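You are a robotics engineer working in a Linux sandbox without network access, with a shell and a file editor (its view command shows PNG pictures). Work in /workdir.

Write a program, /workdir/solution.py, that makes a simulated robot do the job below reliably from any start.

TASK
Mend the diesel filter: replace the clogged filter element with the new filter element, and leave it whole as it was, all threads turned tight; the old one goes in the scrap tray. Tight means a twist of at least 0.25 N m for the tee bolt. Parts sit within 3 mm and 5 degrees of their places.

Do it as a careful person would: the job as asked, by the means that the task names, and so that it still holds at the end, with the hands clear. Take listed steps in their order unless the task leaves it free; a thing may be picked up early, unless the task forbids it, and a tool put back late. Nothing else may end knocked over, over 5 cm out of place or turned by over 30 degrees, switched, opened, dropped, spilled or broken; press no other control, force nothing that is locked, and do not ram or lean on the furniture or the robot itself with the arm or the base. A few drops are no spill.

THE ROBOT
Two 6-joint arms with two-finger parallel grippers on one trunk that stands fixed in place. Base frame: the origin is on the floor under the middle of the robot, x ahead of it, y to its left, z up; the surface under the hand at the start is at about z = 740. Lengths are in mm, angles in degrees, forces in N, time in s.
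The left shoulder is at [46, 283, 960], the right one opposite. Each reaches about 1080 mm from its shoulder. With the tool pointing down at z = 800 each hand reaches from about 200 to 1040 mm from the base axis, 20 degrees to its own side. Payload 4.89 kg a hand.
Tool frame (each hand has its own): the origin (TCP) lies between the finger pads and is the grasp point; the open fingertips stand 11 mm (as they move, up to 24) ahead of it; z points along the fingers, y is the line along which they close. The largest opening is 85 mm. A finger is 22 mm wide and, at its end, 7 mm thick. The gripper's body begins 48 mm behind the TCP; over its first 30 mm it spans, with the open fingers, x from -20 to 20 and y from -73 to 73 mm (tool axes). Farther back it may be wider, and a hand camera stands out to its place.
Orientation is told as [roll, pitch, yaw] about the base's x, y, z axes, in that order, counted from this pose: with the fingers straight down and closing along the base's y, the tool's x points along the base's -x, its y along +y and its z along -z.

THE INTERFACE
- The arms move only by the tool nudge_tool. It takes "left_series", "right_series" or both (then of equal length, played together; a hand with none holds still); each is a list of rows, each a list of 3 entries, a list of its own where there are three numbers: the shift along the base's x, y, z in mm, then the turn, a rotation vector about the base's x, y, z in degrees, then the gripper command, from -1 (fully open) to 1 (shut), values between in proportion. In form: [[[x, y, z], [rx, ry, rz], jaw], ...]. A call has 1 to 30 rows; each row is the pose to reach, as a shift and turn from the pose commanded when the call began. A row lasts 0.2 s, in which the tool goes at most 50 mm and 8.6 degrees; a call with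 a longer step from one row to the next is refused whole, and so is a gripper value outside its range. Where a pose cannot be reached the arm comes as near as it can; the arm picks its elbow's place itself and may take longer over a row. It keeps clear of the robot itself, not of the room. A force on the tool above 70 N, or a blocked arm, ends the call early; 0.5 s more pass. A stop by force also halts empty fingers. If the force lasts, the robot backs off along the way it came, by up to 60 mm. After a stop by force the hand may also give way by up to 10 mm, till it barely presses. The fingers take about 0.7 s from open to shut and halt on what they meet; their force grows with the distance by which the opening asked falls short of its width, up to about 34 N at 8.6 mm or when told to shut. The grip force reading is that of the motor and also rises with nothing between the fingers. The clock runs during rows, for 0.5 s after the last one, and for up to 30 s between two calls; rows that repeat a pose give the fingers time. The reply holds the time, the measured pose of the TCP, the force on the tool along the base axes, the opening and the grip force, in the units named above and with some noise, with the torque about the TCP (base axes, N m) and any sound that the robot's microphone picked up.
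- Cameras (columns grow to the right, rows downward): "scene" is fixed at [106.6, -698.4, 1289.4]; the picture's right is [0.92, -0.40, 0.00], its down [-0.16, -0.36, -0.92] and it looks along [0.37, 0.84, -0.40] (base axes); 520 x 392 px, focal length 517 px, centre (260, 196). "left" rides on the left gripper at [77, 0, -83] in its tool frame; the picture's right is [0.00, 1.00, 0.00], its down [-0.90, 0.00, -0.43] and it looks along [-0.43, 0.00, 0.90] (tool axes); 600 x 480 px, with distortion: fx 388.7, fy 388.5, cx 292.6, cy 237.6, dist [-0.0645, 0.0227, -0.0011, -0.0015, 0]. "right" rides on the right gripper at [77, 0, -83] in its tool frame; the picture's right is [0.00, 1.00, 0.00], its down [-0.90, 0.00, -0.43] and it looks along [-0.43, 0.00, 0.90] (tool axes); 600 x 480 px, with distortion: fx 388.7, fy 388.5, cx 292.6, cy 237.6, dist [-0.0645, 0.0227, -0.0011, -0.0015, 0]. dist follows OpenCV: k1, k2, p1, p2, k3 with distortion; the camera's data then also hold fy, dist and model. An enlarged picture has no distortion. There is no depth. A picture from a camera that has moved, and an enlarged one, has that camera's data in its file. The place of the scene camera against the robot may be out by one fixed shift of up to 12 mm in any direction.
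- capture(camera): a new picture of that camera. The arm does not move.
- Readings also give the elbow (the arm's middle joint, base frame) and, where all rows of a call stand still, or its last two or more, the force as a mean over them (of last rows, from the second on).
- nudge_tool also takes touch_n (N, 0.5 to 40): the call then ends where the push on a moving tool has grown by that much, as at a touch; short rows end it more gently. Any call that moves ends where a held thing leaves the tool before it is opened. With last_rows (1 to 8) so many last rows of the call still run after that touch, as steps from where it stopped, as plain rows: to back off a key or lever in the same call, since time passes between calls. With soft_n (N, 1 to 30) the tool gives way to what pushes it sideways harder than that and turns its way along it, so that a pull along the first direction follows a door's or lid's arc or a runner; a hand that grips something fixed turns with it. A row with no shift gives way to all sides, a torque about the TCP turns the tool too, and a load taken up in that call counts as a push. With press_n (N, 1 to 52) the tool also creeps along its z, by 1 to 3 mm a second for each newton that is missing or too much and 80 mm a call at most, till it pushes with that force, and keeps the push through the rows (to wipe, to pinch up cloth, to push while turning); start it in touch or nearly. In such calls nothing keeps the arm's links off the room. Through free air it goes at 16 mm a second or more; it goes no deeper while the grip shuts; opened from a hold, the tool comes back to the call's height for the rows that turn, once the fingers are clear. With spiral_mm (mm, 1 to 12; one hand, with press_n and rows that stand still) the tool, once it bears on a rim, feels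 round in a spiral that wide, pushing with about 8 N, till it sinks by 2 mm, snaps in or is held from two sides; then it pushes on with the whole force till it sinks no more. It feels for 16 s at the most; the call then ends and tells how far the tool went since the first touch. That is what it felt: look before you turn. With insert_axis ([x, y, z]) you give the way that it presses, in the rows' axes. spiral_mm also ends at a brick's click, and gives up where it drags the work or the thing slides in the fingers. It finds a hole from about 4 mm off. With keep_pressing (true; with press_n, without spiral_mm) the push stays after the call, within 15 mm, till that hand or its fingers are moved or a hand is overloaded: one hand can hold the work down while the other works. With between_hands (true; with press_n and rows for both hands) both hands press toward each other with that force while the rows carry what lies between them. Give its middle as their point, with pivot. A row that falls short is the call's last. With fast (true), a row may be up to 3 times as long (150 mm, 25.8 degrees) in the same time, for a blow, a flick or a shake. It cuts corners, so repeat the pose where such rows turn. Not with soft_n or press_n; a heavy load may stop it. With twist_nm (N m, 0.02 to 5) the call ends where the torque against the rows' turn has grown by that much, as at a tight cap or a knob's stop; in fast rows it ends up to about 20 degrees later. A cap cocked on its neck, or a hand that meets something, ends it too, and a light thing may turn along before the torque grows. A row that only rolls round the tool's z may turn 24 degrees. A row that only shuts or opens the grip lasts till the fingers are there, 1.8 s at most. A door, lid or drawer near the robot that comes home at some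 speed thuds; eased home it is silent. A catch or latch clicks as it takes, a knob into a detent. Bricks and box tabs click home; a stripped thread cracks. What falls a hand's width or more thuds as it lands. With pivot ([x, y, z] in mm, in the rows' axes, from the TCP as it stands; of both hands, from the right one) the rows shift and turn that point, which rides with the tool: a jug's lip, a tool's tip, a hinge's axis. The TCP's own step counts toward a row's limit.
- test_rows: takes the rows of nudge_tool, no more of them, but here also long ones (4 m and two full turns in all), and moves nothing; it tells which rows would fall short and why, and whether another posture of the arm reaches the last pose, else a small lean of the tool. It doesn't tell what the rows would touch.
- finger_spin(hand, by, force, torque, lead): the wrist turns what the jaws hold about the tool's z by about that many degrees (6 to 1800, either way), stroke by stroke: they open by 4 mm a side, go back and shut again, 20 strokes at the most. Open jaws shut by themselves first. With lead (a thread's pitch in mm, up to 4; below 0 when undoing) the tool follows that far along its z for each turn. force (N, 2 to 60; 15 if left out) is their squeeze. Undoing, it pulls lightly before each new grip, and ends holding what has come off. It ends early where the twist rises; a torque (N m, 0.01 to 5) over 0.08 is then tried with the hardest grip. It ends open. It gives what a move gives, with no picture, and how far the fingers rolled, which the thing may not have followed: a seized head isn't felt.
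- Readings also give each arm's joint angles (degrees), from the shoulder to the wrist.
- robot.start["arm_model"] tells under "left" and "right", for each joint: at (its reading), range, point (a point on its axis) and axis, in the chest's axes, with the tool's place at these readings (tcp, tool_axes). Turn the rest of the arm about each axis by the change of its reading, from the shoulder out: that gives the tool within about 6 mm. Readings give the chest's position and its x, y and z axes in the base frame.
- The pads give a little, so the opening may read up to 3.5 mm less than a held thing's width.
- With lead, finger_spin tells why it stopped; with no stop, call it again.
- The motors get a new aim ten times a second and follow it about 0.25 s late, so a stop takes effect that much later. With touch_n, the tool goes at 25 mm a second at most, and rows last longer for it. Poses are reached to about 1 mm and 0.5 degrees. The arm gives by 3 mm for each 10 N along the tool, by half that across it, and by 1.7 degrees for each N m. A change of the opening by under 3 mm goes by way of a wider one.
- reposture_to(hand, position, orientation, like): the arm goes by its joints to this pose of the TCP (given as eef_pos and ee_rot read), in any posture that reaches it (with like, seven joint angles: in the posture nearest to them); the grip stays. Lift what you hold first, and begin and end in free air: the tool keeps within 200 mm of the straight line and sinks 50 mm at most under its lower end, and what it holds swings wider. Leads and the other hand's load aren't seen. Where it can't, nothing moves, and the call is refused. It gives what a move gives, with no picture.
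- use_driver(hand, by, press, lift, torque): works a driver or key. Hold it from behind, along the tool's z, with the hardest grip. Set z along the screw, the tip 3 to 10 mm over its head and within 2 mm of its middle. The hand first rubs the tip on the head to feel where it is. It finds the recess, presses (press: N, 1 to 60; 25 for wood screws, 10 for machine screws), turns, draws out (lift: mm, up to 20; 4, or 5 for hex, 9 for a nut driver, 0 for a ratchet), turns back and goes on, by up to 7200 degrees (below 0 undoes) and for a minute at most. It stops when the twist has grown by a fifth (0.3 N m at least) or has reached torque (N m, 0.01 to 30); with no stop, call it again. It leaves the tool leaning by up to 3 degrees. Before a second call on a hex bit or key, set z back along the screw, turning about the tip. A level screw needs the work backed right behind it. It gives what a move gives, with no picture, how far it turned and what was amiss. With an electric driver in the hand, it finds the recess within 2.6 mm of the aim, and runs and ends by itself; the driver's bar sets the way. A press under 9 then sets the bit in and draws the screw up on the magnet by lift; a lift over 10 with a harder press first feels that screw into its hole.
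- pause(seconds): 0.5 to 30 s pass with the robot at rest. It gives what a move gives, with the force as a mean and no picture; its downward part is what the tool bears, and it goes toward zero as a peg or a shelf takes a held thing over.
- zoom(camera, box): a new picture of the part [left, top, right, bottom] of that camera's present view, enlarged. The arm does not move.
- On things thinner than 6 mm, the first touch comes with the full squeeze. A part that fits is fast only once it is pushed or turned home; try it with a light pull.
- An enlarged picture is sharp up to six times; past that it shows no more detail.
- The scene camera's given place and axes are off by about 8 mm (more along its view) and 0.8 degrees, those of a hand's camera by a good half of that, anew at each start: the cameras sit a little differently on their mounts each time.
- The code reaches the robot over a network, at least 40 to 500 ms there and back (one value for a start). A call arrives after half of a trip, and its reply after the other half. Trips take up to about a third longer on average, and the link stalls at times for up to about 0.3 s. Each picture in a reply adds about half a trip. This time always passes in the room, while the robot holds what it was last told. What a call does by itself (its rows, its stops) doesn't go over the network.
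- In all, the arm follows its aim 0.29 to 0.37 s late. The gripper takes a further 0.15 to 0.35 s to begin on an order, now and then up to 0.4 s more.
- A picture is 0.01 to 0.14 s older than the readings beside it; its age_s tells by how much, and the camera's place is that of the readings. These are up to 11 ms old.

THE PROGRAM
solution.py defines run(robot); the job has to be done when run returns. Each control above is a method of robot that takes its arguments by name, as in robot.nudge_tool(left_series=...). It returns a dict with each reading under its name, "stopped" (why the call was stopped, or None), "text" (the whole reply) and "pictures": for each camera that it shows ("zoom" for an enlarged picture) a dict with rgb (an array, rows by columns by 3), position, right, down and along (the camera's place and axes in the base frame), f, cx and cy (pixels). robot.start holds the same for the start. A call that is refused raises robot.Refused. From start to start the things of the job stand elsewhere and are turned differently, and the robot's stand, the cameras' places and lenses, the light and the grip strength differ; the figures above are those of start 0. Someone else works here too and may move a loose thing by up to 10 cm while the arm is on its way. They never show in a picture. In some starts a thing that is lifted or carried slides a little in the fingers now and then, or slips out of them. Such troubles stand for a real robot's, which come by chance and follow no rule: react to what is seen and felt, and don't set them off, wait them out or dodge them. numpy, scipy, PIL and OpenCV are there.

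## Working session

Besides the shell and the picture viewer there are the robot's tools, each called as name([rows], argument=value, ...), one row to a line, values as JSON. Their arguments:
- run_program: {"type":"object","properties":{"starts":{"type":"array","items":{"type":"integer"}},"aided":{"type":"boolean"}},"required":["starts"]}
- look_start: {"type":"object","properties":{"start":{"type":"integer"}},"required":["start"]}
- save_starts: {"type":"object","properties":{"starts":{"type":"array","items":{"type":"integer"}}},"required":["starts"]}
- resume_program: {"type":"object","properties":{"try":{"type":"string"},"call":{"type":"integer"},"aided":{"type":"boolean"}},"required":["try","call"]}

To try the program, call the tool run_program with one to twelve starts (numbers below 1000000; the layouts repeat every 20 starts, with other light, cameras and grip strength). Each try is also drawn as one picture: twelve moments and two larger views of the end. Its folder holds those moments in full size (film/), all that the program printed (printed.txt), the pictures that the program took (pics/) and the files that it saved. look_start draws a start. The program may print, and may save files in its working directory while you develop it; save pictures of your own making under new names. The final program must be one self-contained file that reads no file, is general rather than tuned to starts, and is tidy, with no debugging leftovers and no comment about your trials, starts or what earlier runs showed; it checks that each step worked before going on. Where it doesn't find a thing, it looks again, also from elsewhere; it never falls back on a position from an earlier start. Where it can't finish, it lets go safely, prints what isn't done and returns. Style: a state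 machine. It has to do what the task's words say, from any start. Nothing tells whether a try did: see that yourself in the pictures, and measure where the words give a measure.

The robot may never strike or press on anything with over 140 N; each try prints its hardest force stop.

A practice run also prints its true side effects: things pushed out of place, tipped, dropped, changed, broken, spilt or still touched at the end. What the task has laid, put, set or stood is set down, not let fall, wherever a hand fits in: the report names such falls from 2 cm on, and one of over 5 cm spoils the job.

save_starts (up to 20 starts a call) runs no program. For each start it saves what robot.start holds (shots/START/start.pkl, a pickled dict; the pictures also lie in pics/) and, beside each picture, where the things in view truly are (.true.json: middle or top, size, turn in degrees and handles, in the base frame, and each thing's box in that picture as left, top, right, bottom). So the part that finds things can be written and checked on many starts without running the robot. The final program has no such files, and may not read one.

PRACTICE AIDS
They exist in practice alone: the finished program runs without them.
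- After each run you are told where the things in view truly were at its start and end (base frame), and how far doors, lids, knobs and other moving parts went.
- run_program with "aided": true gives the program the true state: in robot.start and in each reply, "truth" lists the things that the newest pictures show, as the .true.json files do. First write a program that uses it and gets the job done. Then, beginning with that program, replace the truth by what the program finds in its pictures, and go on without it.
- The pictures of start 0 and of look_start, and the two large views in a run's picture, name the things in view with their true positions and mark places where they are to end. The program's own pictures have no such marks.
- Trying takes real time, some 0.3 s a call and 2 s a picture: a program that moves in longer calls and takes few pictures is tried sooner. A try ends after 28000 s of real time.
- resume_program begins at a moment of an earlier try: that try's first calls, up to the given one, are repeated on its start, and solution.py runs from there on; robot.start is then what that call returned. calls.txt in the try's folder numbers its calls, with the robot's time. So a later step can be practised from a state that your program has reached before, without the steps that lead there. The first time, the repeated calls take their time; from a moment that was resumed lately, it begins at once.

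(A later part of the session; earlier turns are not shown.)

```bash
cd /workdir && cat src/a_* src/b_*
```

```text
"""Replaces the clogged element of the diesel filter, with the left hand.

The tee bolt is unscrewed, and the lid is set aside with the loose bolt hanging in it. The
clogged element goes to the scrap tray, the new one into the housing, the lid back on, and the
bolt is screwed down to a measured twist. Things are found by fitting their outlines to pictures
of the hand camera. Lengths are in mm, angles in degrees; a pose is a 4 x 4 matrix.
"""
import heapq
from collections import Counter, namedtuple
from functools import lru_cache
from itertools import count, product

import cv2
import numpy as np
from scipy import ndimage
from scipy.spatial.transform import Rotation

X, Y, UP = np.eye(3)


# ---------------------------------------------------------------- geometry

def unit(v):
    v = np.asarray(v, float)
    return v / np.maximum(np.linalg.norm(v, axis=-1, keepdims=True), 1e-9)


def shift(x=0.0, y=0.0, z=0.0):
    pose = np.eye(4)
    pose[:3, 3] = x, y, z
    return pose


def turn(x=0.0, y=0.0, z=0.0):
    """The pose that turns by a rotation vector."""
    pose = np.eye(4)
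    pose[:3, :3] = cv2.Rodrigues(np.radians([x, y, z]))[0]
    return pose


def inverse(pose):
    return np.linalg.inv(pose)


def carry(pose, points):
    """Points given in a pose's own axes, in the axes that the pose is given in."""
    return np.asarray(points, float) @ pose[:3, :3].T + pose[:3, 3]


def moved_to(pose, position):
    pose = pose.copy()
    pose[:3, 3] = position
    return pose


def at_height(pose, z):
    return moved_to(pose, [pose[0, 3], pose[1, 3], z])


def raised(pose, lift):
    return shift(z=lift) @ pose


def rotation_between(a, b):
    return Rotation.from_matrix(b[:3, :3] @ a[:3, :3].T).as_rotvec(degrees=True)


def difference(a, b):
    """How unlike two poses are: mm and degrees together."""
    return np.linalg.norm(a[:3, 3] - b[:3, 3]) + np.linalg.norm(rotation_between(a, b))


def angle_between(a, b):
    return float(np.degrees(np.arccos(np.clip(unit(a) @ unit(b), -1, 1))))


def swing(a, b):
    """The shortest turn that takes direction a to direction b."""
    axis = np.cross(a, b)
    if np.linalg.norm(axis) < 1e-6:
        axis = np.cross(a, X if abs(a[0]) < 0.9 else Y)
    return turn(*unit(axis) * angle_between(a, b))


def tilt(pose):
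    return angle_between(pose[:3, 2], UP)


def heading(v):
    return float(np.degrees(np.arctan2(v[1], v[0])))


def wrap(angle, period=360.0):
    return (angle + period / 2) % period - period / 2


def apart(a, b):
    """The distance between two poses, seen from above."""
    return float(np.linalg.norm(a[:2, 3] - b[:2, 3]))


def ramp(value, zero, one):
    return np.clip((value - zero) / (one - zero), 0, 1)


# ---------------------------------------------------------------- shapes

class Body:
    """A profile of (height, radius) corners, swept round an axis or round a rectangular core."""

    CELL, RIM = 0.25, 8.0

    def __init__(self, profile, colour=None, core=(0, 0), pose=np.eye(4)):
        self.profile = np.array(profile, float)
        self.colour, self.core, self.pose = colour, np.array(core, float), pose
        self.sides = np.roll(self.profile, -1, axis=0) - self.profile
        self.normals = unit(self.sides[:, ::-1] * [-1, 1])
        self._make_distances()
        self._make_rings()

    def _make_distances(self):
        self.low = np.array([self.profile[:, 0].min() - self.RIM, -self.RIM])
        self.high = self.profile.max(axis=0) + self.RIM
        corners = np.where((self.profile == 0) & [False, True], -self.RIM, self.profile)
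        solid = np.zeros(((self.high - self.low) / self.CELL).astype(int) + 2, np.uint8)
        cells = np.rint((corners - self.low) / self.CELL).astype(np.int32)
        cv2.fillPoly(solid, [cells[:, ::-1].copy()], 1)
        self.distances = self.CELL * (ndimage.distance_transform_edt(1 - solid)
                                      - ndimage.distance_transform_edt(solid))

    def _make_rings(self):
        points, outward, corner = [], [], []
        for i, (z, r) in enumerate(self.profile):
            if r == 0:
                continue
            number = 4 * int(np.clip(r / 2, 4, 14))
            angles = (np.arange(number) + 0.5) * 2 * np.pi / number
            spokes = [(np.sign(n) * self.core, n) for n in np.c_[np.cos(angles), np.sin(angles)]]
            if self.core.any():
                spokes += [((n + t * n[::-1]) * self.core, n) for t in np.linspace(-1, 1, 14)
                           for n in np.array([[1, 0], [0, 1], [-1, 0], [0, -1]])]
            points += [[*(foot + r * n), z] for foot, n in spokes]
            outward += [[*n, 0] for _, n in spokes]
            corner += [i] * len(spokes)
        self.points, self.outward, self.corner = map(np.array, (points, outward, corner))

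    def distance(self, points):
        """The signed distance of points, given in the body's axes, from its surface."""
        radius = np.linalg.norm(np.maximum(abs(points[..., :2]) - self.core, 0), axis=-1)
        place = np.stack([points[..., 2], radius], axis=-1)
        near = np.clip(place, self.low, self.high)
        cell = np.rint((near - self.low) / self.CELL).astype(int)
        return self.distances[cell[..., 0], cell[..., 1]] + np.linalg.norm(place - near, axis=-1)

    def outline(self, eye):
        """Points on the contours that an eye would see, and the outward way at each."""
        sight = unit(eye - self.points)
        before, after = (n[:, :1] * UP + n[:, 1:] * self.outward
                         for n in (self.normals[self.corner - 1], self.normals[self.corner]))
        facing = [(n * sight).sum(axis=1) > 0 for n in (before, after)]
        convex = (self.normals[self.corner - 1] * self.sides[self.corner]).sum(axis=1) < 0
        contour = (facing[0] != facing[1]) & convex
        across = unit(np.cross(np.cross(UP, self.outward), sight))
        across *= np.where((across * (before + after)).sum(axis=1, keepdims=True) < 0, -1, 1)
        points, ways = [self.points[contour]], [across[contour]]
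        reach, bearing = max(np.hypot(*eye[:2]), 1e-6), np.arctan2(eye[1], eye[0])
        for (z, r), (dz, dr) in zip(self.profile, self.sides):
            if dz > 8 and dr == 0 and r < reach and not self.core.any():
                heights = z + np.arange(2, dz - 1, 3.0)
                for angle in bearing + np.arccos(r / reach) * np.array([-1, 1]):
                    way = np.tile([np.cos(angle), np.sin(angle), 0], (len(heights), 1))
                    points.append(r * way + heights[:, None] * UP)
                    ways.append(way)
        return np.vstack(points), np.vstack(ways)


class Thing(namedtuple("Thing", "shape pose")):
    """A shape, which is a tuple of bodies, at a pose."""

    def at(self, pose):
        return Thing(self.shape, pose)

    def distance(self, points):
        return np.min([body.distance(carry(inverse(self.pose @ body.pose), points))
                       for body in self.shape], axis=0)

    def points(self):
        return np.vstack([carry(self.pose @ body.pose, body.points) for body in self.shape])


def element_shape(colour):
    return (Body([(-36, 9.3), (-36, 26), (-35, 27), (35, 27), (36, 26), (36, 9.3)], colour),)


# Elements and lid have their origin at half height, the bolt under its head with its bar
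# along x. The housing, its board and the tray have theirs on the bench.
NEW, OLD = element_shape("gold"), element_shape("sooty")
LID = (Body([(-36, 0), (-36, 38.5), (-32, 38.5), (-31, 37.3), (16, 37.3), (20, 32), (20, 17),
             (35, 17), (36, 15.7), (36, 0)], "blue"),)
BOLT = (Body([(0, 0), (0, 10.5), (22.5, 10.5), (24, 9.5), (24, 0)], "gold"),
        Body([(-27, 0), (-27, 4), (-26, 5), (26, 5), (27, 4), (27, 0)], "gold",
             pose=shift(z=16) @ turn(y=90)),
        Body([(-82, 0), (-82, 3), (-81, 4), (0, 4), (0, 0)], "steel"))
HOUSING = (Body([(35, 0), (35, 25), (72, 43.5), (108, 43.5), (108, 40), (104, 40), (104, 29),
                 (80, 29), (80, 7), (104, 7), (104, 0)]),)
SOCKET = shift(-50, 65, 12)
FITTINGS = (Body([(0, 0), (0, 10), (40, 10), (40, 0)], pose=SOCKET),
            Body([(12, 0), (12, 2), (100, 2), (100, 0)], core=(0, 38), pose=shift(x=46)),
            *(Body([(43, 0), (43, 8), (67, 8), (67, 0)], pose=shift(z=90) @ turn(x=side))
              for side in (-90, 90)))
BOARD = (Body([(0, 0), (0, 2), (10.5, 2), (12, 0.5), (12, 0)], "solid", core=(68, 98)),)
TRAY = (Body([(0, 0), (0, 9), (24, 12), (25, 11), (24, 10), (4, 7), (4, 0)], "steel", core=(48, 48)),)

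HALF = 36.0                 # half the height of an element, and of the lid
SHANK = 82.0                # the length of the bolt's shank
ELEMENT_SEAT = 116.0        # the middle of a seated element, over the bench
LID_SEAT = 140.0            # the middle of the seated lid, over the bench
TRAY_FLOOR = 4.0
THREAD = 8.0                # the length of thread that the bolt is screwed in by
PITCH = 1.25
FULL_OPENING = 85.0


def fingertip(opening):
    """How far the fingertips stand ahead of the TCP."""
    return float(np.interp(opening, [0, 22, 34, 54, 75, 85], [24, 24, 23, 20.5, 15, 11]))


def finger_boxes(opening):
    """The fingers and their links as pairs of opposite corners in the tool's axes."""
    tip, gap = fingertip(opening), opening / 2
    boxes = []
    for side in (-1, 1):
        boxes += [((-11, side * gap, tip - 12), (11, side * (gap + 9), tip)),
                  ((-11, side * gap, tip - 38), (11, side * (gap + 15), tip - 12)),
                  ((-19, side * (gap + 1), -48), (19, side * (gap + 30), tip - 38))]
    return boxes


def filled(boxes, spacing):
    return np.array([point for box in boxes for point in
                     product(*(np.linspace(a, b, 2 + int(abs(b - a) / spacing)) for a, b in zip(*box)))])


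@lru_cache
def hand_points(opening):
    """Points that fill the fingers, the gripper's body and the camera, in the tool's axes."""
    reach = max(opening / 2 + 30, 50)
    body = [((-20, -reach, -78), (20, reach, -48)), ((-38, -38, -150), (38, 38, -78)),
            ((-56, -20, -120), (97, 20, -78))]
    return np.vstack([filled(finger_boxes(opening), 9), filled(body, 18)])


WRIST_LENGTH = 242.0
WRIST_POINTS = filled([((-45, -45, -45), (45, 45, 90)), ((50, -50, -45), (150, 185, 45))], 40)
```

```bash
cd /workdir && cat src/c_* src/d_*
```

```text
# ---------------------------------------------------------------- pictures

def sample(image, pixels):
    """An image's values at (column, row) places; zero outside of it."""
    flat = pixels.reshape(-1, 2)[:, ::-1].T
    planes = [image] if image.ndim == 2 else cv2.split(image)
    values = np.stack([ndimage.map_coordinates(p, flat, order=1) for p in planes], axis=-1)
    return values.reshape(pixels.shape[:-1] + image.shape[2:])


class View:
    """One picture without distortion, with its camera and its colours relative to the bench's."""

    def __init__(self, picture, bench_tone=None):
        self.focal = np.array([picture["f"], picture.get("fy", picture["f"])], float)
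        self.centre = np.array([picture["cx"], picture["cy"]], float)
        matrix = np.diag([*self.focal, 1.0])
        matrix[:2, 2] = self.centre
        distortion = np.asarray(picture.get("dist", np.zeros(5)), float)
        rgb = cv2.undistort(np.asarray(picture["rgb"], np.float32), matrix, distortion)
        self.rgb = cv2.GaussianBlur(rgb, (0, 0), 0.7)
        self.told = shift(*picture["position"])
        axes = np.array([picture["right"], picture["down"], picture["along"]], float).T
        self.told[:3, :3] = Rotation.from_matrix(axes).as_matrix()
        self.pose = self.told
        self.clear = np.zeros(rgb.shape[:2], np.float32)
        self.clear[3:-3, 3:-3] = 1
        red, green, blue = cv2.split(np.log(cv2.GaussianBlur(rgb, (0, 0), 1.2) + 4))
        tones = np.stack([red - blue, 2 * green - red - blue, (red + green + blue) / 3], axis=-1)
        self.bench_tone = self._bench_tone(tones) if bench_tone is None else bench_tone
        self.colours = self._colours(tones - self.bench_tone)

    @staticmethod
    def _bench_tone(tones):
        """The bench is the greenest of the pale tones that fill much of a picture."""
        tones = cv2.blur(tones, (5, 5))[::3, ::3].reshape(-1, 3)
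        tones = tones[(tones[:, 2] > np.log(55)) & (tones[:, 2] < np.log(245))]
        counts, warm, green = np.histogram2d(tones[:, 0], tones[:, 1], (50, 50), ((-0.7, 0.55), (-0.15, 0.35)))
        counts = ndimage.gaussian_filter(counts, 1.2)
        peaks = np.argwhere((counts == ndimage.maximum_filter(counts, 5)) & (counts >= 0.2 * counts.max()))
        i, j = peaks[np.argmax(peaks[:, 1])]
        off = np.hypot((tones[:, 0] - warm[i:i + 2].mean()) / 2.5, tones[:, 1] - green[j:j + 2].mean())
        return np.median(tones[np.argsort(off)[:1500]], axis=0)

    def _colours(self, tones):
        warm, green, light = cv2.split(tones.astype(np.float32))
        glare = ramp(self.rgb[..., :2].min(axis=-1), 235, 250) * ramp(green - 0.55 * warm, -0.09, -0.05)
        bench = ramp(abs(green), 0.07, 0.04) * ramp(abs(warm), 0.2, 0.12) * ramp(light, -1.2, -0.9)
        return {
            "bench": bench,
            "solid": 1 - bench,
            "blue": ramp(warm, -0.1, -0.22) * ramp(green, -0.03, -0.1),
            "gold": np.maximum(ramp(warm, 0.1, 0.25) * ramp(green, 0.03, 0.11), 0.7 * glare),
            "sooty": (ramp(light + 1.1 * np.maximum(warm, 0), 0.05, -0.2) * ramp(warm, -0.15, 0.0)
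                      * ramp(green + 0.08 * light, 0.0, -0.06) * ramp(light, -0.1, -0.3)),
            "steel": (np.maximum(ramp(green, -0.035, -0.065), ramp(self.rgb.max(axis=-1), 245, 253) * ramp(light, 0.05, 0.15))
                      * ramp(abs(warm), 0.3, 0.18) * ramp(light, -1.3, -0.9)),
        }

    @property
    def eye(self):
        return self.pose[:3, 3]

    def project(self, points):
        local = (points - self.eye) @ self.pose[:3, :3]
        return local[..., :2] / np.maximum(local[..., 2:], 5.0) * self.focal + self.centre

    def scale(self, point):
        """Pixels for each mm at a point."""
        return self.focal[0] / max((point - self.eye) @ self.pose[:3, 2], 30.0)

    def paint(self, image, points, value):
        corners = np.rint(np.clip(self.project(points), -3000, 3000) * 8).astype(np.int32)
        cv2.fillConvexPoly(image, cv2.convexHull(corners), value, shift=3)

    def hide_fingers(self, tool, opening):
        for box in finger_boxes(opening):
            spans = np.sort(box, axis=0) + [[-0.7], [0.7]]
            self.paint(self.clear, carry(tool, list(product(*spans.T))), 0)

    def bare_bench(self):
        """Where the bench shows; small patches of its colour are something else."""
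        patches, _ = ndimage.label(cv2.blur(self.colours["bench"], (5, 5)) * self.clear > 0.5)
        large = np.bincount(patches.ravel()) > 0.04 * patches.size
        return (large[patches] & (patches > 0)).astype(np.float32)

    def sees(self, points, things):
        """Which points lie in the picture, hidden by neither the fingers nor one of the things."""
        seen = sample(self.clear, self.project(points)) > 0.99
        steps = np.r_[2, 4, 7, np.arange(10, 60, 5), np.arange(60, 220, 10)]
        rays = points[:, None] + unit(self.eye - points)[:, None] * steps[:, None]
        for thing in things:
            seen[seen] = thing.distance(rays[seen]).min(axis=1, initial=1) > -0.7
        return seen


# ---------------------------------------------------------------- fitting outlines

class Edges:
    """The edges of one thing in one view: where it should show them, and where they are found."""

    def __init__(self, view, thing, others, reach):
        self.view = view
        covered = np.zeros_like(view.clear)
        pieces = []
        for body in thing.shape:
            if body.colour:
                pose = thing.pose @ body.pose
                points, ways = body.outline(carry(inverse(pose), view.eye))
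                pieces.append((carry(body.pose, points), carry(body.pose, points + ways), [body.colour] * len(points)))
                for i in range(len(body.profile)):
                    band = body.points[(body.corner == i) | (body.corner == i + 1)]
                    if len(band):
                        view.paint(covered, carry(pose, band), 1)
        points, beside, colours = (np.concatenate(p) for p in zip(*pieces))
        pixels = view.project(carry(thing.pose, points))
        ways = unit(view.project(carry(thing.pose, beside)) - pixels)
        outer = sample(covered, pixels + 3 * ways) < 0.5
        seen = view.sees(carry(thing.pose, points), [thing, *others])
        seen &= sample(view.clear, pixels + 3 * ways) > 0.99
        self.all_outer = outer.sum()
        self.points, self.ways, self.outer = points[seen], ways[seen], outer[seen]
        self.scale = view.scale(thing.pose[:3, 3])
        self._search(pixels[seen], colours[seen], max(2.5, reach * self.scale))

    def _search(self, pixels, colours, reach):
        """Looks across each edge for a sharp step that has the thing's colour on its inner side."""
        steps = np.arange(-int(reach) - 6, int(reach) + 7)
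        lines = pixels[:, None] + self.ways[:, None] * steps[:, None]
        rgb = sample(self.view.rgb, lines)
        slope = np.linalg.norm(np.gradient(rgb, axis=1), axis=-1)
        sharp = slope / (slope + 2 + 0.04 * rgb.mean(axis=-1))
        own = np.zeros_like(slope)
        for colour in set(colours):
            own[colours == colour] = sample(self.view.colours[colour], lines[colours == colour])
        own = ndimage.uniform_filter1d(own, 3, axis=1)
        inner, beyond = np.roll(own, 3, axis=1), np.roll(own, -3, axis=1)
        likely = np.where(self.outer[:, None], (0.1 + inner) * (1.25 - beyond), 0.1 + np.maximum(inner, beyond))
        peak = (slope >= np.roll(slope, 1, axis=1)) & (slope >= np.roll(slope, -1, axis=1))
        merit = sharp * likely * peak * sample(self.view.clear, lines) * (abs(steps) <= reach)
        best = np.clip(np.argmax(merit * np.exp(-0.5 * (steps / reach) ** 2), axis=1), 1, len(steps) - 2)
        rows = np.arange(len(best))
        left, top, right = (slope[rows, best + k] for k in (-1, 0, 1))
        self.off = steps[best] + np.clip(0.5 * (right - left) / np.maximum(2 * top - left - right, 1e-3), -1, 1)
        self.found = pixels + self.ways * self.off[:, None]
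        self.merit = np.minimum(merit[rows, best], 1.0)

    def misses(self, pose):
        return ((self.view.project(carry(pose, self.points)) - self.found) * self.ways).sum(axis=1)

    def hits(self):
        """How many points of the outer edge are where they should be."""
        near = abs(self.off) < 1.0 + 0.7 * self.scale
        return float((near * ramp(self.merit, 0.15, 0.45))[self.outer].sum())


Fit = namedtuple("Fit", "thing support shown")
COARSE, FINE = (14, 10, 7, 5), (3, 2, 1.2, 1.2)     # how far edges are looked for, round by round
LIKELY, SURE = 0.33, 0.6                            # shares of an outline that the pictures bear out


def fit_things(model, spread, views, others=(), reaches=COARSE + FINE):
    """Fits the numbers x of model(x), a list of things, to the views; spread is how far each may stray.

    Gives x, and for each thing the share of its visible outline that the pictures bear out and
    the share of its outline that is visible."""
    spread = np.asarray(spread, float)
    x, free = np.zeros(len(spread)), np.flatnonzero(spread)

    def edges_of(things, reach):
        return [[Edges(view, thing, [*things[:i], *things[i + 1:], *others], reach) for view in views]
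                for i, thing in enumerate(things)]

    def misses(x, edges):
        return np.concatenate([e.misses(thing.pose) for thing, row in zip(model(x), edges) for e in row])

    for reach in reaches:
        edges = edges_of(model(x), reach)
        flat = [e for row in edges for e in row]
        merit = np.concatenate([e.merit * np.where(e.outer, 1, 0.7 if reach < 4 else 0.2) for e in flat])
        slack = np.concatenate([np.full(len(e.off), max(0.5, 0.3 * reach * e.scale)) for e in flat])
        miss = misses(x, edges)
        slopes = np.stack([(misses(x + 0.01 * np.eye(len(x))[i], edges) - miss) / 0.01 for i in free], axis=1)
        step = np.zeros(len(free))
        for widen in (3, 2, 1, 1, 1):
            weight = merit / (slack ** 2 + ((miss + slopes @ step) / widen) ** 2)
            normal = slopes.T @ (slopes * weight[:, None]) + np.diag(spread[free] ** -2)
            step = -np.linalg.solve(normal, slopes.T @ (weight * miss) + x[free] / spread[free] ** 2)
        x[free] += step
    things, fits = model(x), []
    for thing, row in zip(things, edges_of(things, 2.5)):
        shown = sum(e.outer.sum() for e in row)
        fits.append(Fit(thing, sum(e.hits() for e in row) / max(shown, 12),
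                        shown / max(sum(e.all_outer for e in row), 1)))
    return x, fits


def nudged(pose, x):
    """A pose shifted by x[:3] and turned in its place by x[3:], in the base's axes."""
    return moved_to(turn(*x[3:6]) @ pose, pose[:3, 3] + x[:3])


def fit_thing(thing, spread, views, others=(), reaches=COARSE + FINE):
    return fit_things(lambda x: [thing.at(nudged(thing.pose, x))], spread, views, others, reaches)[1][0]


def blobs(views, colour, radius, heights, middle, span, most):
    """The likeliest places for a lump of one colour and of about this radius, best first."""
    steps = np.arange(-span, span + 1, 5.0)
    grid = np.stack(np.meshgrid(middle[0] + steps, middle[1] + steps, heights, indexing="ij"), axis=-1)
    angles = np.arange(8) * np.pi / 4
    total, weights = 0.0, 0.0
    for view in views:
        sight = unit(grid - view.eye)
        across = unit(np.cross(sight, view.pose[:3, 0]))
        ring = (np.cos(angles)[:, None] * across[..., None, :]
                + np.sin(angles)[:, None] * np.cross(sight, across)[..., None, :])
        image = cv2.blur(view.colours[colour] * view.clear, (7, 7))
        rings = [view.project(grid[..., None, :] + k * radius * ring) for k in (0.45, 0.85, 1.7)]
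        core, edge, beyond = (sample(image, pixels).mean(axis=-1) for pixels in rings)
        on_bench = sample(view.colours["bench"], rings[2]).mean(axis=-1)
        seen = sample(view.clear, view.project(grid))
        total += seen * (0.4 * core + 0.6 * edge - 0.7 * beyond) * (1 + 0.5 * on_bench)
        weights += seen
    score = ndimage.gaussian_filter(total / (weights + 0.2), (1, 1, 0))
    peaks = (score == ndimage.maximum_filter(score, (7, 7, 2 * len(heights) + 1))) & (score > 0.2)
    return grid[peaks][np.argsort(-score[peaks])[:most]]


def bar_heading(views, pose):
    """The turn about its own axis that lays the bar of a bolt at this pose on the brass in the views."""
    angles = np.arange(-90, 90, 3.0)
    bar = [(x, y, 16) for x in (-25, -21, -17, 17, 21, 25) for y in (-3, 0, 3)]
    points = np.array([carry(pose @ turn(z=angle), bar) for angle in angles])
    brass = sum(sample(view.colours["gold"] * view.clear, view.project(points)).mean(axis=1) for view in views)
    return angles[np.argmax(ndimage.gaussian_filter1d(brass, 2, mode="wrap"))]


# ---------------------------------------------------------------- the arm

DOWN = np.diag([-1.0, 1.0, -1.0, 1.0])
FREE, LOADED, GENTLE = 40.0, 20.0, 3.0      # mm for each row
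TOUCH, PRESS = 4.0, 12.0                    # N


class Setback(Exception):
    """A step did not work out."""


def pointing_down(position, yaw=0.0, lean=(0, 0)):
    return shift(*position) @ turn(*lean) @ turn(z=yaw) @ DOWN


def bearing_of(tool):
    """The yaw and the lean that pointing_down takes; the yaw is counted as the wrist reaches it."""
    lean = swing(-UP, tool[:3, 2])
    yaw = wrap(heading(-(lean.T @ tool)[:3, 0]) + 30) - 30
    return np.array([yaw, *rotation_between(np.eye(4), lean)[:2]])


def line(start, goal, step):
    """Tool poses from start to goal that gather and lose speed gradually."""
    first, last = (np.r_[tool[:3, 3], bearing_of(tool)] for tool in (start, goal))
    change = last - first
    rows = np.arange(3 + int(max(np.linalg.norm(change[:3]) / step, abs(change[3:]).sum() / 8)))
    pace = np.minimum(np.minimum(rows, rows[::-1]) + 1, 3)
    return [pointing_down(x[:3], x[3], x[4:]) for x in first + np.outer(pace.cumsum() / pace.sum(), change)]


class Arm:
    """One arm with its gripper and its latest readings."""

    def __init__(self, robot, side):
        self.robot, self.side, self.reply = robot, side, robot.start
        self.shoulder = np.array(robot.start["arm_model"][side]["point"][1]) + robot.start["chest position"]
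        self.aim = self.pose            # the pose last commanded
        self.jaw = -1.0
        self.held_width = None

    @property
    def pose(self):
        pose = shift(*self.reply[f"{self.side}_eef_pos"])
        pose[:3, :3] = Rotation.from_euler("xyz", self.reply[f"{self.side}_ee_rot"], degrees=True).as_matrix()
        return pose @ DOWN

    @property
    def opening(self):
        return self.reply[f"{self.side}_opening"]

    @property
    def pull(self):
        """The downward force on the tool."""
        return -self.reply.get(f"{self.side}_mean force", self.reply[f"{self.side}_ft_force"])[2]

    def _rows(self, poses):
        rows, before = [], np.zeros(3)
        for pose in poses:
            rotation = rotation_between(self.aim, pose)
            if np.linalg.norm(rotation - before) > 180:
                rotation -= 360 * unit(rotation)
            rows.append([(pose[:3, 3] - self.aim[:3, 3]).tolist(), rotation.tolist(), self.jaw])
            before = rotation
        return {f"{self.side}_series": rows}

    def _play(self, poses, **options):
        """Moves through the poses. Gives the reason if one of the options ended that early."""
        for i in range(0, len(poses), 30):
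            self.reply = self.robot.nudge_tool(**self._rows(poses[i:i + 30]), **options)
            stopped = self.reply["stopped"] or ""
            self.aim = self.pose if stopped else poses[:i + 30][-1]
            if self.held_width and ("left the tool" in stopped or self.opening < self.held_width - 5):
                self.held_width = None
                raise Setback("the part slipped out of the fingers")
            if stopped and options:
                return stopped
            if stopped or difference(self.pose, self.aim) > 12:
                self.aim = self.pose
                raise Setback(stopped or "the arm fell short of its aim")
        return ""

    def can_follow(self, corners):
        corners = [self.aim, *corners]
        poses = [pose for a, b in zip(corners, corners[1:]) for pose in line(a, b, 100)[::-6][::-1]]
        return "short" not in self.robot.test_rows(**self._rows(poses))["text"]

    def go(self, goal, step=FREE):
        if difference(self.aim, goal) > 0.8:
            self._play([*line(self.aim, goal, step), goal])
            miss = np.r_[self.pose[:3, 3] - goal[:3, 3], rotation_between(goal, self.pose)]
            self.aim = nudged(goal, 0.2 * miss)

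    def feel(self, goal):
        """Goes slowly toward a pose; tells whether the hand touched something."""
        return bool(self._play(line(self.aim, goal, GENTLE), touch_n=TOUCH))

    def press_home(self, reach):
        """Feels round for the way down from where the held part bears, and pushes it there."""
        self._play([self.aim] * 2, press_n=PRESS, spiral_mm=reach, insert_axis=[0, 0, -1])

    def roll(self, yaw, lift, step=22.5, **options):
        """Turns the upright hand to a yaw while it rises a little; tells whether a twist ended it."""
        angle = yaw - bearing_of(self.aim)[0]
        shares = [*np.linspace(0, 1, 2 + int(abs(angle) / step))[1:], 1, 1]
        poses = [raised(self.aim @ turn(z=-share * angle), share * lift) for share in shares]
        return "torque" in self._play(poses, **options)

    def wait(self, seconds):
        self.reply = self.robot.pause(seconds=seconds)

    def open(self, opening=FULL_OPENING):
        self.held_width = None
        jaw = 1 - 2 * opening / FULL_OPENING
        if jaw != self.jaw:
            self.jaw = jaw
            self._play([self.aim])

    def holds(self, width):
        """Whether the shut fingers have something of that width between them."""
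        if self.jaw == 1 and width - 4.5 < self.opening < width + 4:
            self.held_width = self.opening
        return self.held_width is not None

    def grip(self, width):
        self.jaw = 1.0
        self._play([self.aim] * 2)
        return self.holds(width)

    def bulk(self, tool, opening):
        """Points that fill the hand and the wrist at a tool pose."""
        wrist = carry(tool, (0, 0, -WRIST_LENGTH))
        elbow_axis = unit(np.cross(UP, wrist - self.shoulder))
        axes = np.array([unit(np.cross(elbow_axis, tool[:3, 2])), elbow_axis, tool[:3, 2]])
        return np.vstack([carry(tool, hand_points(round(opening))), wrist + WRIST_POINTS @ axes])
```

```bash
cd /workdir && cat src/e_*
```

```text
# ---------------------------------------------------------------- the scene

SHAPES = {"lid": LID, "bolt": BOLT, "tray": TRAY, "clogged element": OLD, "new element": NEW}
SEATS = {"lid": LID_SEAT, "bolt": LID_SEAT + HALF, "clogged element": ELEMENT_SEAT, "new element": ELEMENT_SEAT}


class Clutter:
    """The room taken by what has no model: all that no view has seen bare bench through."""

    CELL, SPAN, TALL, WALL = 6.0, np.array([330, 480, 0]), 100.0, 280.0

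    def __init__(self, views, foot, known):
        self.low = foot[:3, 3] - self.SPAN
        size = ((2 * self.SPAN + (self.WALL + 40) * UP) / self.CELL).astype(int)
        cells = self.low + self.CELL * np.stack(np.indices(size), axis=-1)
        near = cells[:, :, :int(self.TALL / self.CELL)]
        free = np.any([sample(view.bare_bench(), view.project(near)) > 0.5 for view in views], axis=0)
        heights = np.where(free.any(axis=2), self.CELL * free.argmax(axis=2), self.TALL)
        heights[np.any([thing.distance(near).min(axis=2) < 18 for thing in known], axis=0)] = 0
        heights = ndimage.grey_opening(heights, 3)
        patches, _ = ndimage.label(ndimage.binary_opening(heights <= self.CELL, iterations=2))
        self.bare = patches == 1 + np.argmax(np.bincount(patches.ravel(), minlength=2)[1:])
        self.places = cells[:, :, 0]
        ahead = self.places[..., 0]
        back = ndimage.maximum_filter1d(np.where(self.bare, ahead, foot[0, 3]).max(axis=0), 5)
        self.heights = np.maximum(heights, np.minimum(1.5 * (ahead - back), self.WALL))
        taken = cells[..., 2] - self.low[2] < np.where(self.bare, 0, self.heights)[..., None]
        self.distances = self.CELL * (ndimage.distance_transform_edt(~taken) - ndimage.distance_transform_edt(taken))

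    def distance(self, points):
        cells = np.moveaxis((points - self.low) / self.CELL, -1, 0)
        return ndimage.map_coordinates(self.distances, cells, order=1, mode="nearest")


class Scene:
    """Where the filter stands, and where each loose thing was last seen."""

    def __init__(self, foot):
        self.foot, self.level = foot, foot[2, 3]
        self.fixtures = [Thing(shape, foot) for shape in (HOUSING, FITTINGS, BOARD)]
        self.socket = raised(foot @ SOCKET, SHANK)
        self.poses = {}
        self.clutter = []

    def things(self, without=()):
        return self.fixtures + [Thing(SHAPES[name], pose) for name, pose in self.poses.items() if name not in without]

    def seat(self, name):
        return raised(self.foot, SEATS[name])

    def seated(self, name):
        pose = self.poses.get(name)
        return pose is not None and np.linalg.norm(pose[:3, 3] - self.seat(name)[:3, 3]) < 3 and tilt(pose) < 4

    def in_tray(self, name):
        x, y, z = carry(inverse(self.poses["tray"]), self.poses[name][:3, 3])
        return max(abs(x), abs(y)) < 36 and z < TRAY_FLOOR + HALF + 4

    def bolt_in_lid(self):
        if "bolt" not in self.poses or "lid" not in self.poses:
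            return False
        x, y, z = carry(inverse(self.poses["bolt"]) @ self.poses["lid"], HALF * UP)
        return np.hypot(x, y) < 8 and -SHANK < z < 6

    def with_riders(self, name):
        """The things that are carried when this one is."""
        return [name, "bolt"] if name == "lid" and self.bolt_in_lid() else [name]

    def risk(self, points, without=()):
        """A measure of how closely points come to the bench and to things; infinite where they meet one."""
        gaps = [points[:, 2].min() - self.level] + [thing.distance(points).min() for thing in self.things(without)]
        if min(gaps) < 1.5:
            return np.inf
        return np.exp(-np.array(gaps + [c.distance(points).min() for c in self.clutter]) / 8).sum()

    def headroom(self, points):
        """How far points have to be raised to be well clear of everything."""
        obstacles = self.things() + self.clutter
        for lift in np.arange(0, 300, 6.0):
            low = points[points[:, 2] + lift < self.level + Clutter.WALL + 15] + lift * UP
            if all(obstacle.distance(low).min(initial=99) > 14 for obstacle in obstacles):
                break
        return lift

    def free_place(self, name):
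        """A place near the filter with room all round it, away from the bench's front edge."""
        clutter = self.clutter[0]
        room = clutter.CELL * ndimage.distance_transform_edt(clutter.bare)
        for thing in self.things(self.with_riders(name)):
            room = np.minimum(room, thing.distance(clutter.places + 10 * UP))
        offsets = clutter.places - self.foot[:3, 3]
        merit = np.minimum(room, 75) - 0.1 * np.linalg.norm(offsets, axis=-1) + 0.2 * np.minimum(offsets[..., 0], 0)
        return shift(*clutter.places.reshape(-1, 3)[np.argmax(merit)])

    def confirm(self, name, views, least=LIKELY):
        """Looks for a thing where it is thought to be; it is forgotten if it is not there."""
        if name not in self.poses:
            return False
        thing, others = Thing(SHAPES[name], self.poses.pop(name)), self.things()
        rest = (2, 0, 0, 5) if tilt(thing.pose) > 4 else (0, 0, 0, 5 * (name == "tray"))
        near, far = (fit_thing(thing, (reaches[0], reaches[0], *rest), views, others, reaches)
                     for reaches in (FINE, COARSE + FINE))
        fit = far if far.support > max(near.support + 0.1, SURE) else near
        if fit.support > least:
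            self.poses[name] = fit.thing.pose
        return name in self.poses

    def see_bolt_in_lid(self, views):
        """Looks for the bolt in the lid's hole, however far it stands out and however it is turned."""
        self.poses.pop("bolt", None)
        fits = []
        for out in np.arange(0, SHANK, 10):
            pose = self.poses["lid"] @ shift(z=HALF + out)
            pose = pose @ turn(z=bar_heading(views, pose))
            fits += fit_things(lambda x: [Thing(BOLT, pose @ shift(*x[:3]) @ turn(z=x[3]))],
                               (out / 30, out / 30, 5, 10), views, self.things(), (5,) + FINE)[1]
        best = max(fits, key=self._merit)
        if best.support > 0.45:
            self.poses["bolt"] = best.thing.pose
        return "bolt" in self.poses

    def search(self, name, views, middle, span):
        """The best fit of a thing, in any attitude, within a span of some point."""
        shape, others = SHAPES[name], self.things([name])
        spread = (15, 15, 0, 0, 0, 15) if name == "tray" else (15, 15, 15, 20, 20, 20)
        fits = [fit_thing(Thing(shape, guess), spread, views, others, COARSE + FINE[:2])
                for guess in self._guesses(name, views, middle, span)]
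        if name in SEATS:
            fits.append(fit_thing(Thing(shape, self.seat(name)), (1, 1, 0, 0, 0, 0), views, others, FINE))
        best = max(fits, key=self._merit, default=None)
        return best and fit_thing(best.thing, spread, views, others, FINE)

    def _merit(self, fit):
        sunk = self.level - fit.thing.points()[:, 2].min()
        return fit.support * ramp(fit.shown, 0, 0.3) * ramp(sunk, 15, 5)

    def _guesses(self, name, views, middle, span):
        colour = SHAPES[name][0].colour
        if name == "tray":
            spots = blobs(views, colour, 52, [self.level], middle, span, 4)
            return [shift(*spot) @ turn(z=yaw) for spot in spots for yaw in (-30, 0, 30)]
        if name == "bolt":
            return []
        radius, tilts, period = (36, (90, 130), 360) if name == "lid" else (28, (90,), 180)
        attitudes = [np.eye(4)] + [turn(z=yaw) @ turn(y=lean) for lean in tilts for yaw in range(0, period, 45)]
        spots = blobs(views, colour, radius, self.level + np.arange(27, 200, 10), middle, span, 4)
        return [shift(*spot) @ attitude for spot in spots for attitude in attitudes]

    def note(self, name, pose):
        """Keeps a pose. What is nearly upright is upright, and a round part's y axis is laid level."""
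        if "element" in name and tilt(pose) > 90:
            pose = pose @ turn(y=180)
        if tilt(pose) < 4:
            pose = shift(*pose[:3, 3]) @ turn(z=heading(pose[:3, 0]))
        elif name != "bolt":
            pose = shift(*pose[:3, 3]) @ turn(z=heading(pose[:3, 2])) @ turn(y=tilt(pose))
        self.poses[name] = pose
```

```bash
cd /workdir && cat src/f_*
```

```text
# ---------------------------------------------------------------- handling

Grip = namedtuple("Grip", "height width opening spins leans cost")
Plan = namedtuple("Plan", "grip grasp target")

# Where the TCP goes along a part's axis, and how the hand may be turned about it and leant from it.
ROUND, LEANS = range(0, 360, 15), (0, -15, 15, -30, 30, -45, 45, -60, 60, -90, 90)
HEAD_GRIP = Grip(27, 22, 70, (0, 180), (0,), 0)
ELEMENT_GRIPS = (Grip(21, 54, 85, ROUND, LEANS, 0), Grip(21, 54, 66, ROUND, LEANS, 0.2))
GRIPS = {"lid": (Grip(44, 34, 64, ROUND, (0,), 0), Grip(-4, 75, 85, ROUND, LEANS, 0.6)),
         "bolt": (HEAD_GRIP,), "clogged element": ELEMENT_GRIPS, "new element": ELEMENT_GRIPS}
MOST_LEAN = 56.0
HOVER = 65.0


class Hand:
    """The working hand: it looks, and it moves things about in the scene."""

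    def __init__(self, robot, side):
        self.robot, self.arm = robot, Arm(robot, side)
        self.scene = None
        self.mount = np.eye(4)          # how the camera really sits, against what it tells
        self.bench_tone = None
        self.grip = None
        self.load = {}                  # the poses of what it holds, in the tool's axes

    def look(self):
        view = View(self.robot.capture(camera=self.arm.side)["pictures"][self.arm.side], self.bench_tone)
        view.pose = view.told @ self.mount
        view.hide_fingers(self.arm.pose, self.arm.opening)
        return view

    def look_from(self, point, lookouts):
        """Views from the lookouts round a point that are in reach."""
        views = []
        for x, y, z, yaw, lean in lookouts:
            pose = pointing_down(point + (x, y, z), yaw, (0, lean))
            if self.arm.can_follow([pose]):
                self.travel(pose)
                views.append(self.look())
        if not views:
            raise Setback("no lookout is in reach")
        return views

    def travel(self, goal):
        """Goes up, across and down, no higher than it takes to clear everything."""
        arm = self.arm
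        ends = [at_height(pose, max(arm.aim[2, 3], goal[2, 3])) for pose in (arm.aim, goal)]
        swept = [points for tool in line(*ends, 20)
                 for points in (arm.bulk(tool, arm.opening), *(held.points() for held in self._held(tool)))]
        lift = self.scene.headroom(np.vstack(swept)) if self.scene else 0
        for corner in (raised(ends[0], lift), raised(ends[1], lift), goal):
            arm.go(corner, LOADED if self.load else FREE)

    def _held(self, tool, without=()):
        return [Thing(SHAPES[name], tool @ pose) for name, pose in self.load.items() if name not in without]

    def _load_with(self, name, tool):
        """What the hand holds after it has gripped a part. The bolt sinks in the lid as that is lifted."""
        load = {name: inverse(tool) @ self.scene.poses[name]}
        if "bolt" in self.scene.with_riders(name)[1:]:
            bar = (inverse(self.scene.poses["lid"]) @ self.scene.poses["bolt"])[:3, 0]
            load["bolt"] = load["lid"] @ shift(z=HALF) @ turn(z=heading(bar))
        return load

    def _cost(self, tool, opening, without):
        yaw, *lean = bearing_of(tool)
        if not -165 < yaw < 125 or np.hypot(*lean) > MOST_LEAN:
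            return np.inf
        return self.scene.risk(self.arm.bulk(tool, opening), without) + (np.hypot(*lean) / 60) ** 2 + abs(yaw) / 2000

    def pose_of(self, name):
        return self.arm.aim @ self.load[name] if name in self.load else self.scene.poses[name]

    def _grasps(self, name):
        """Each way to grasp a part, with its cost."""
        if name in self.load:
            yield 0.0, Plan(self.grip, inverse(self.load[name]), None)
            return
        pose, carried = self.scene.poses[name], self.scene.with_riders(name)
        for grip in GRIPS[name]:
            for spin, lean in product(grip.spins, grip.leans):
                grasp = shift(z=grip.height) @ turn(z=spin) @ turn(y=lean) @ DOWN
                cost = grip.cost + self._cost(pose @ grasp, grip.opening, carried)
                for rider in carried[1:] if cost < np.inf else ():
                    fingers = carry(pose @ grasp, hand_points(grip.width))
                    gap = Thing(SHAPES[rider], self.scene.poses[rider]).distance(fingers).min()
                    cost += 1 / gap if gap > 2 else np.inf
                yield cost, Plan(grip, grasp, None)

    def plan(self, name, targets):
        """The safest grasp that takes a part to one of the (pose, cost) targets, turned as it suits."""
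        pose, carried = self.pose_of(name), self.scene.with_riders(name)
        tickets = count()
        queue = [(cost, next(tickets), plan) for cost, plan in self._grasps(name)]
        heapq.heapify(queue)
        while queue and queue[0][0] < np.inf:
            cost, _, plan = heapq.heappop(queue)
            if plan.target is None:
                for (target, extra), spin in product(targets, ROUND):
                    target = nudged(target, (0, 0, 0, 0, 0, spin))
                    extra += self._cost(target @ plan.grasp, plan.grip.opening, carried) + abs(wrap(spin)) / 200
                    heapq.heappush(queue, (cost + extra, next(tickets), plan._replace(target=target)))
            else:
                pick, put = pose @ plan.grasp, plan.target @ plan.grasp
                if self.arm.can_follow([pick, raised(put, HOVER), put]):
                    return plan
        raise Setback(f"no safe grasp of the {name} was found")

    def pick(self, name, plan):
        """Takes hold of a part, after a look from above and another from between the fingers."""
        scene, arm = self.scene, self.arm
        arm.open(plan.grip.opening)
        self.travel(raised(scene.poses[name] @ plan.grasp, HOVER))
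        tool = self._still_there(name) @ plan.grasp
        arm.go(raised(tool, HOVER - 10))
        if arm.feel(tool):
            raise Setback(f"the hand met something on its way to the {name}")
        arm.go(self._still_there(name) @ plan.grasp)
        if not arm.grip(plan.grip.width):
            arm.open(plan.grip.opening)
            raise Setback(f"the fingers did not get the {name}")
        load = self._load_with(name, arm.pose)
        centring = shift(y=-carry(load[name], plan.grip.height * UP)[1])
        self.grip, self.load = plan.grip, {n: centring @ pose for n, pose in load.items()}
        for n in load:
            del scene.poses[n]

    def _still_there(self, name):
        before, view = self.scene.poses[name], self.look()
        for held in self._held(self.arm.pose):
            view.paint(view.clear, held.points(), 0)
        if not self.scene.confirm(name, [view]) or apart(before, self.scene.poses[name]) > 6:
            raise Setback(f"the {name} is no longer where it was")
        return self.scene.poses[name]

    def put(self, name, plan, depth, into=None):
        """Carries the held part to its target, lowers it by feel over the last depth and lets go."""
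        arm = self.arm
        self.travel(raised(plan.target @ inverse(self.load[name]), depth))
        self._check_load(name)
        if into:
            self._still_there(into)
        goal = plan.target @ inverse(self.load[name])
        arm.go(raised(goal, depth))
        if not arm.feel(raised(goal, -10)):
            raise Setback(f"nothing bears the {name}")
        if any(apart(plan.target, seat) < 1 for seat in (self.scene.foot, self.scene.socket)):
            for _ in range(2):
                if arm.pose[2, 3] > goal[2, 3] + 1.5:
                    arm.press_home(7 if name == "bolt" else 4)
        if arm.pose[2, 3] > goal[2, 3] + 3:
            self._check_load(name)
            if (arm.pose @ self.load[name])[2, 3] > plan.target[2, 3] + 3.5:
                raise Setback(f"the {name} does not go down")
        self.release(plan.grip.opening)

    def _check_load(self, name):
        """Sees whether the part has slid in the fingers."""
        tool, held, views = self.arm.pose, self.load[name], [self.look()]
        others = self.scene.things() + self._held(tool, [name])
        slides = [fit_things(lambda x: [Thing(SHAPES[name], tool @ shift(*x[:3]) @ turn(y=x[3]) @ held)],
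                             spread, views, others, (10, 7, 5) + FINE) for spread in ((0.2, 0.2, 8, 0.2), (5, 0.2, 8, 5))]
        x, (fit,) = slides[int(slides[1][1][0].support > slides[0][1][0].support + 0.1)]
        if fit.support > LIKELY:
            self.load = {n: shift(x[0], 0, x[2]) @ turn(y=x[3]) @ p for n, p in self.load.items()}

    def take_stock(self):
        """Notes what is still held. Fingers that lose the lid may shut on the head of its bolt."""
        if self.arm.held_width:
            return
        bolt = self.load.get("bolt")
        self.load = {}
        if bolt is not None and self.arm.holds(HEAD_GRIP.width):
            self.grip, self.load = HEAD_GRIP, {"bolt": moved_to(bolt, HEAD_GRIP.height * UP)}
            self._check_load("bolt")

    def release(self, opening=FULL_OPENING):
        load, self.load = self.load, {}
        for name, held in load.items():
            self.scene.note(name, self.arm.pose @ held)
        self.arm.open(opening)
        self.arm.go(raised(self.arm.aim, HOVER + 15), LOADED)
```

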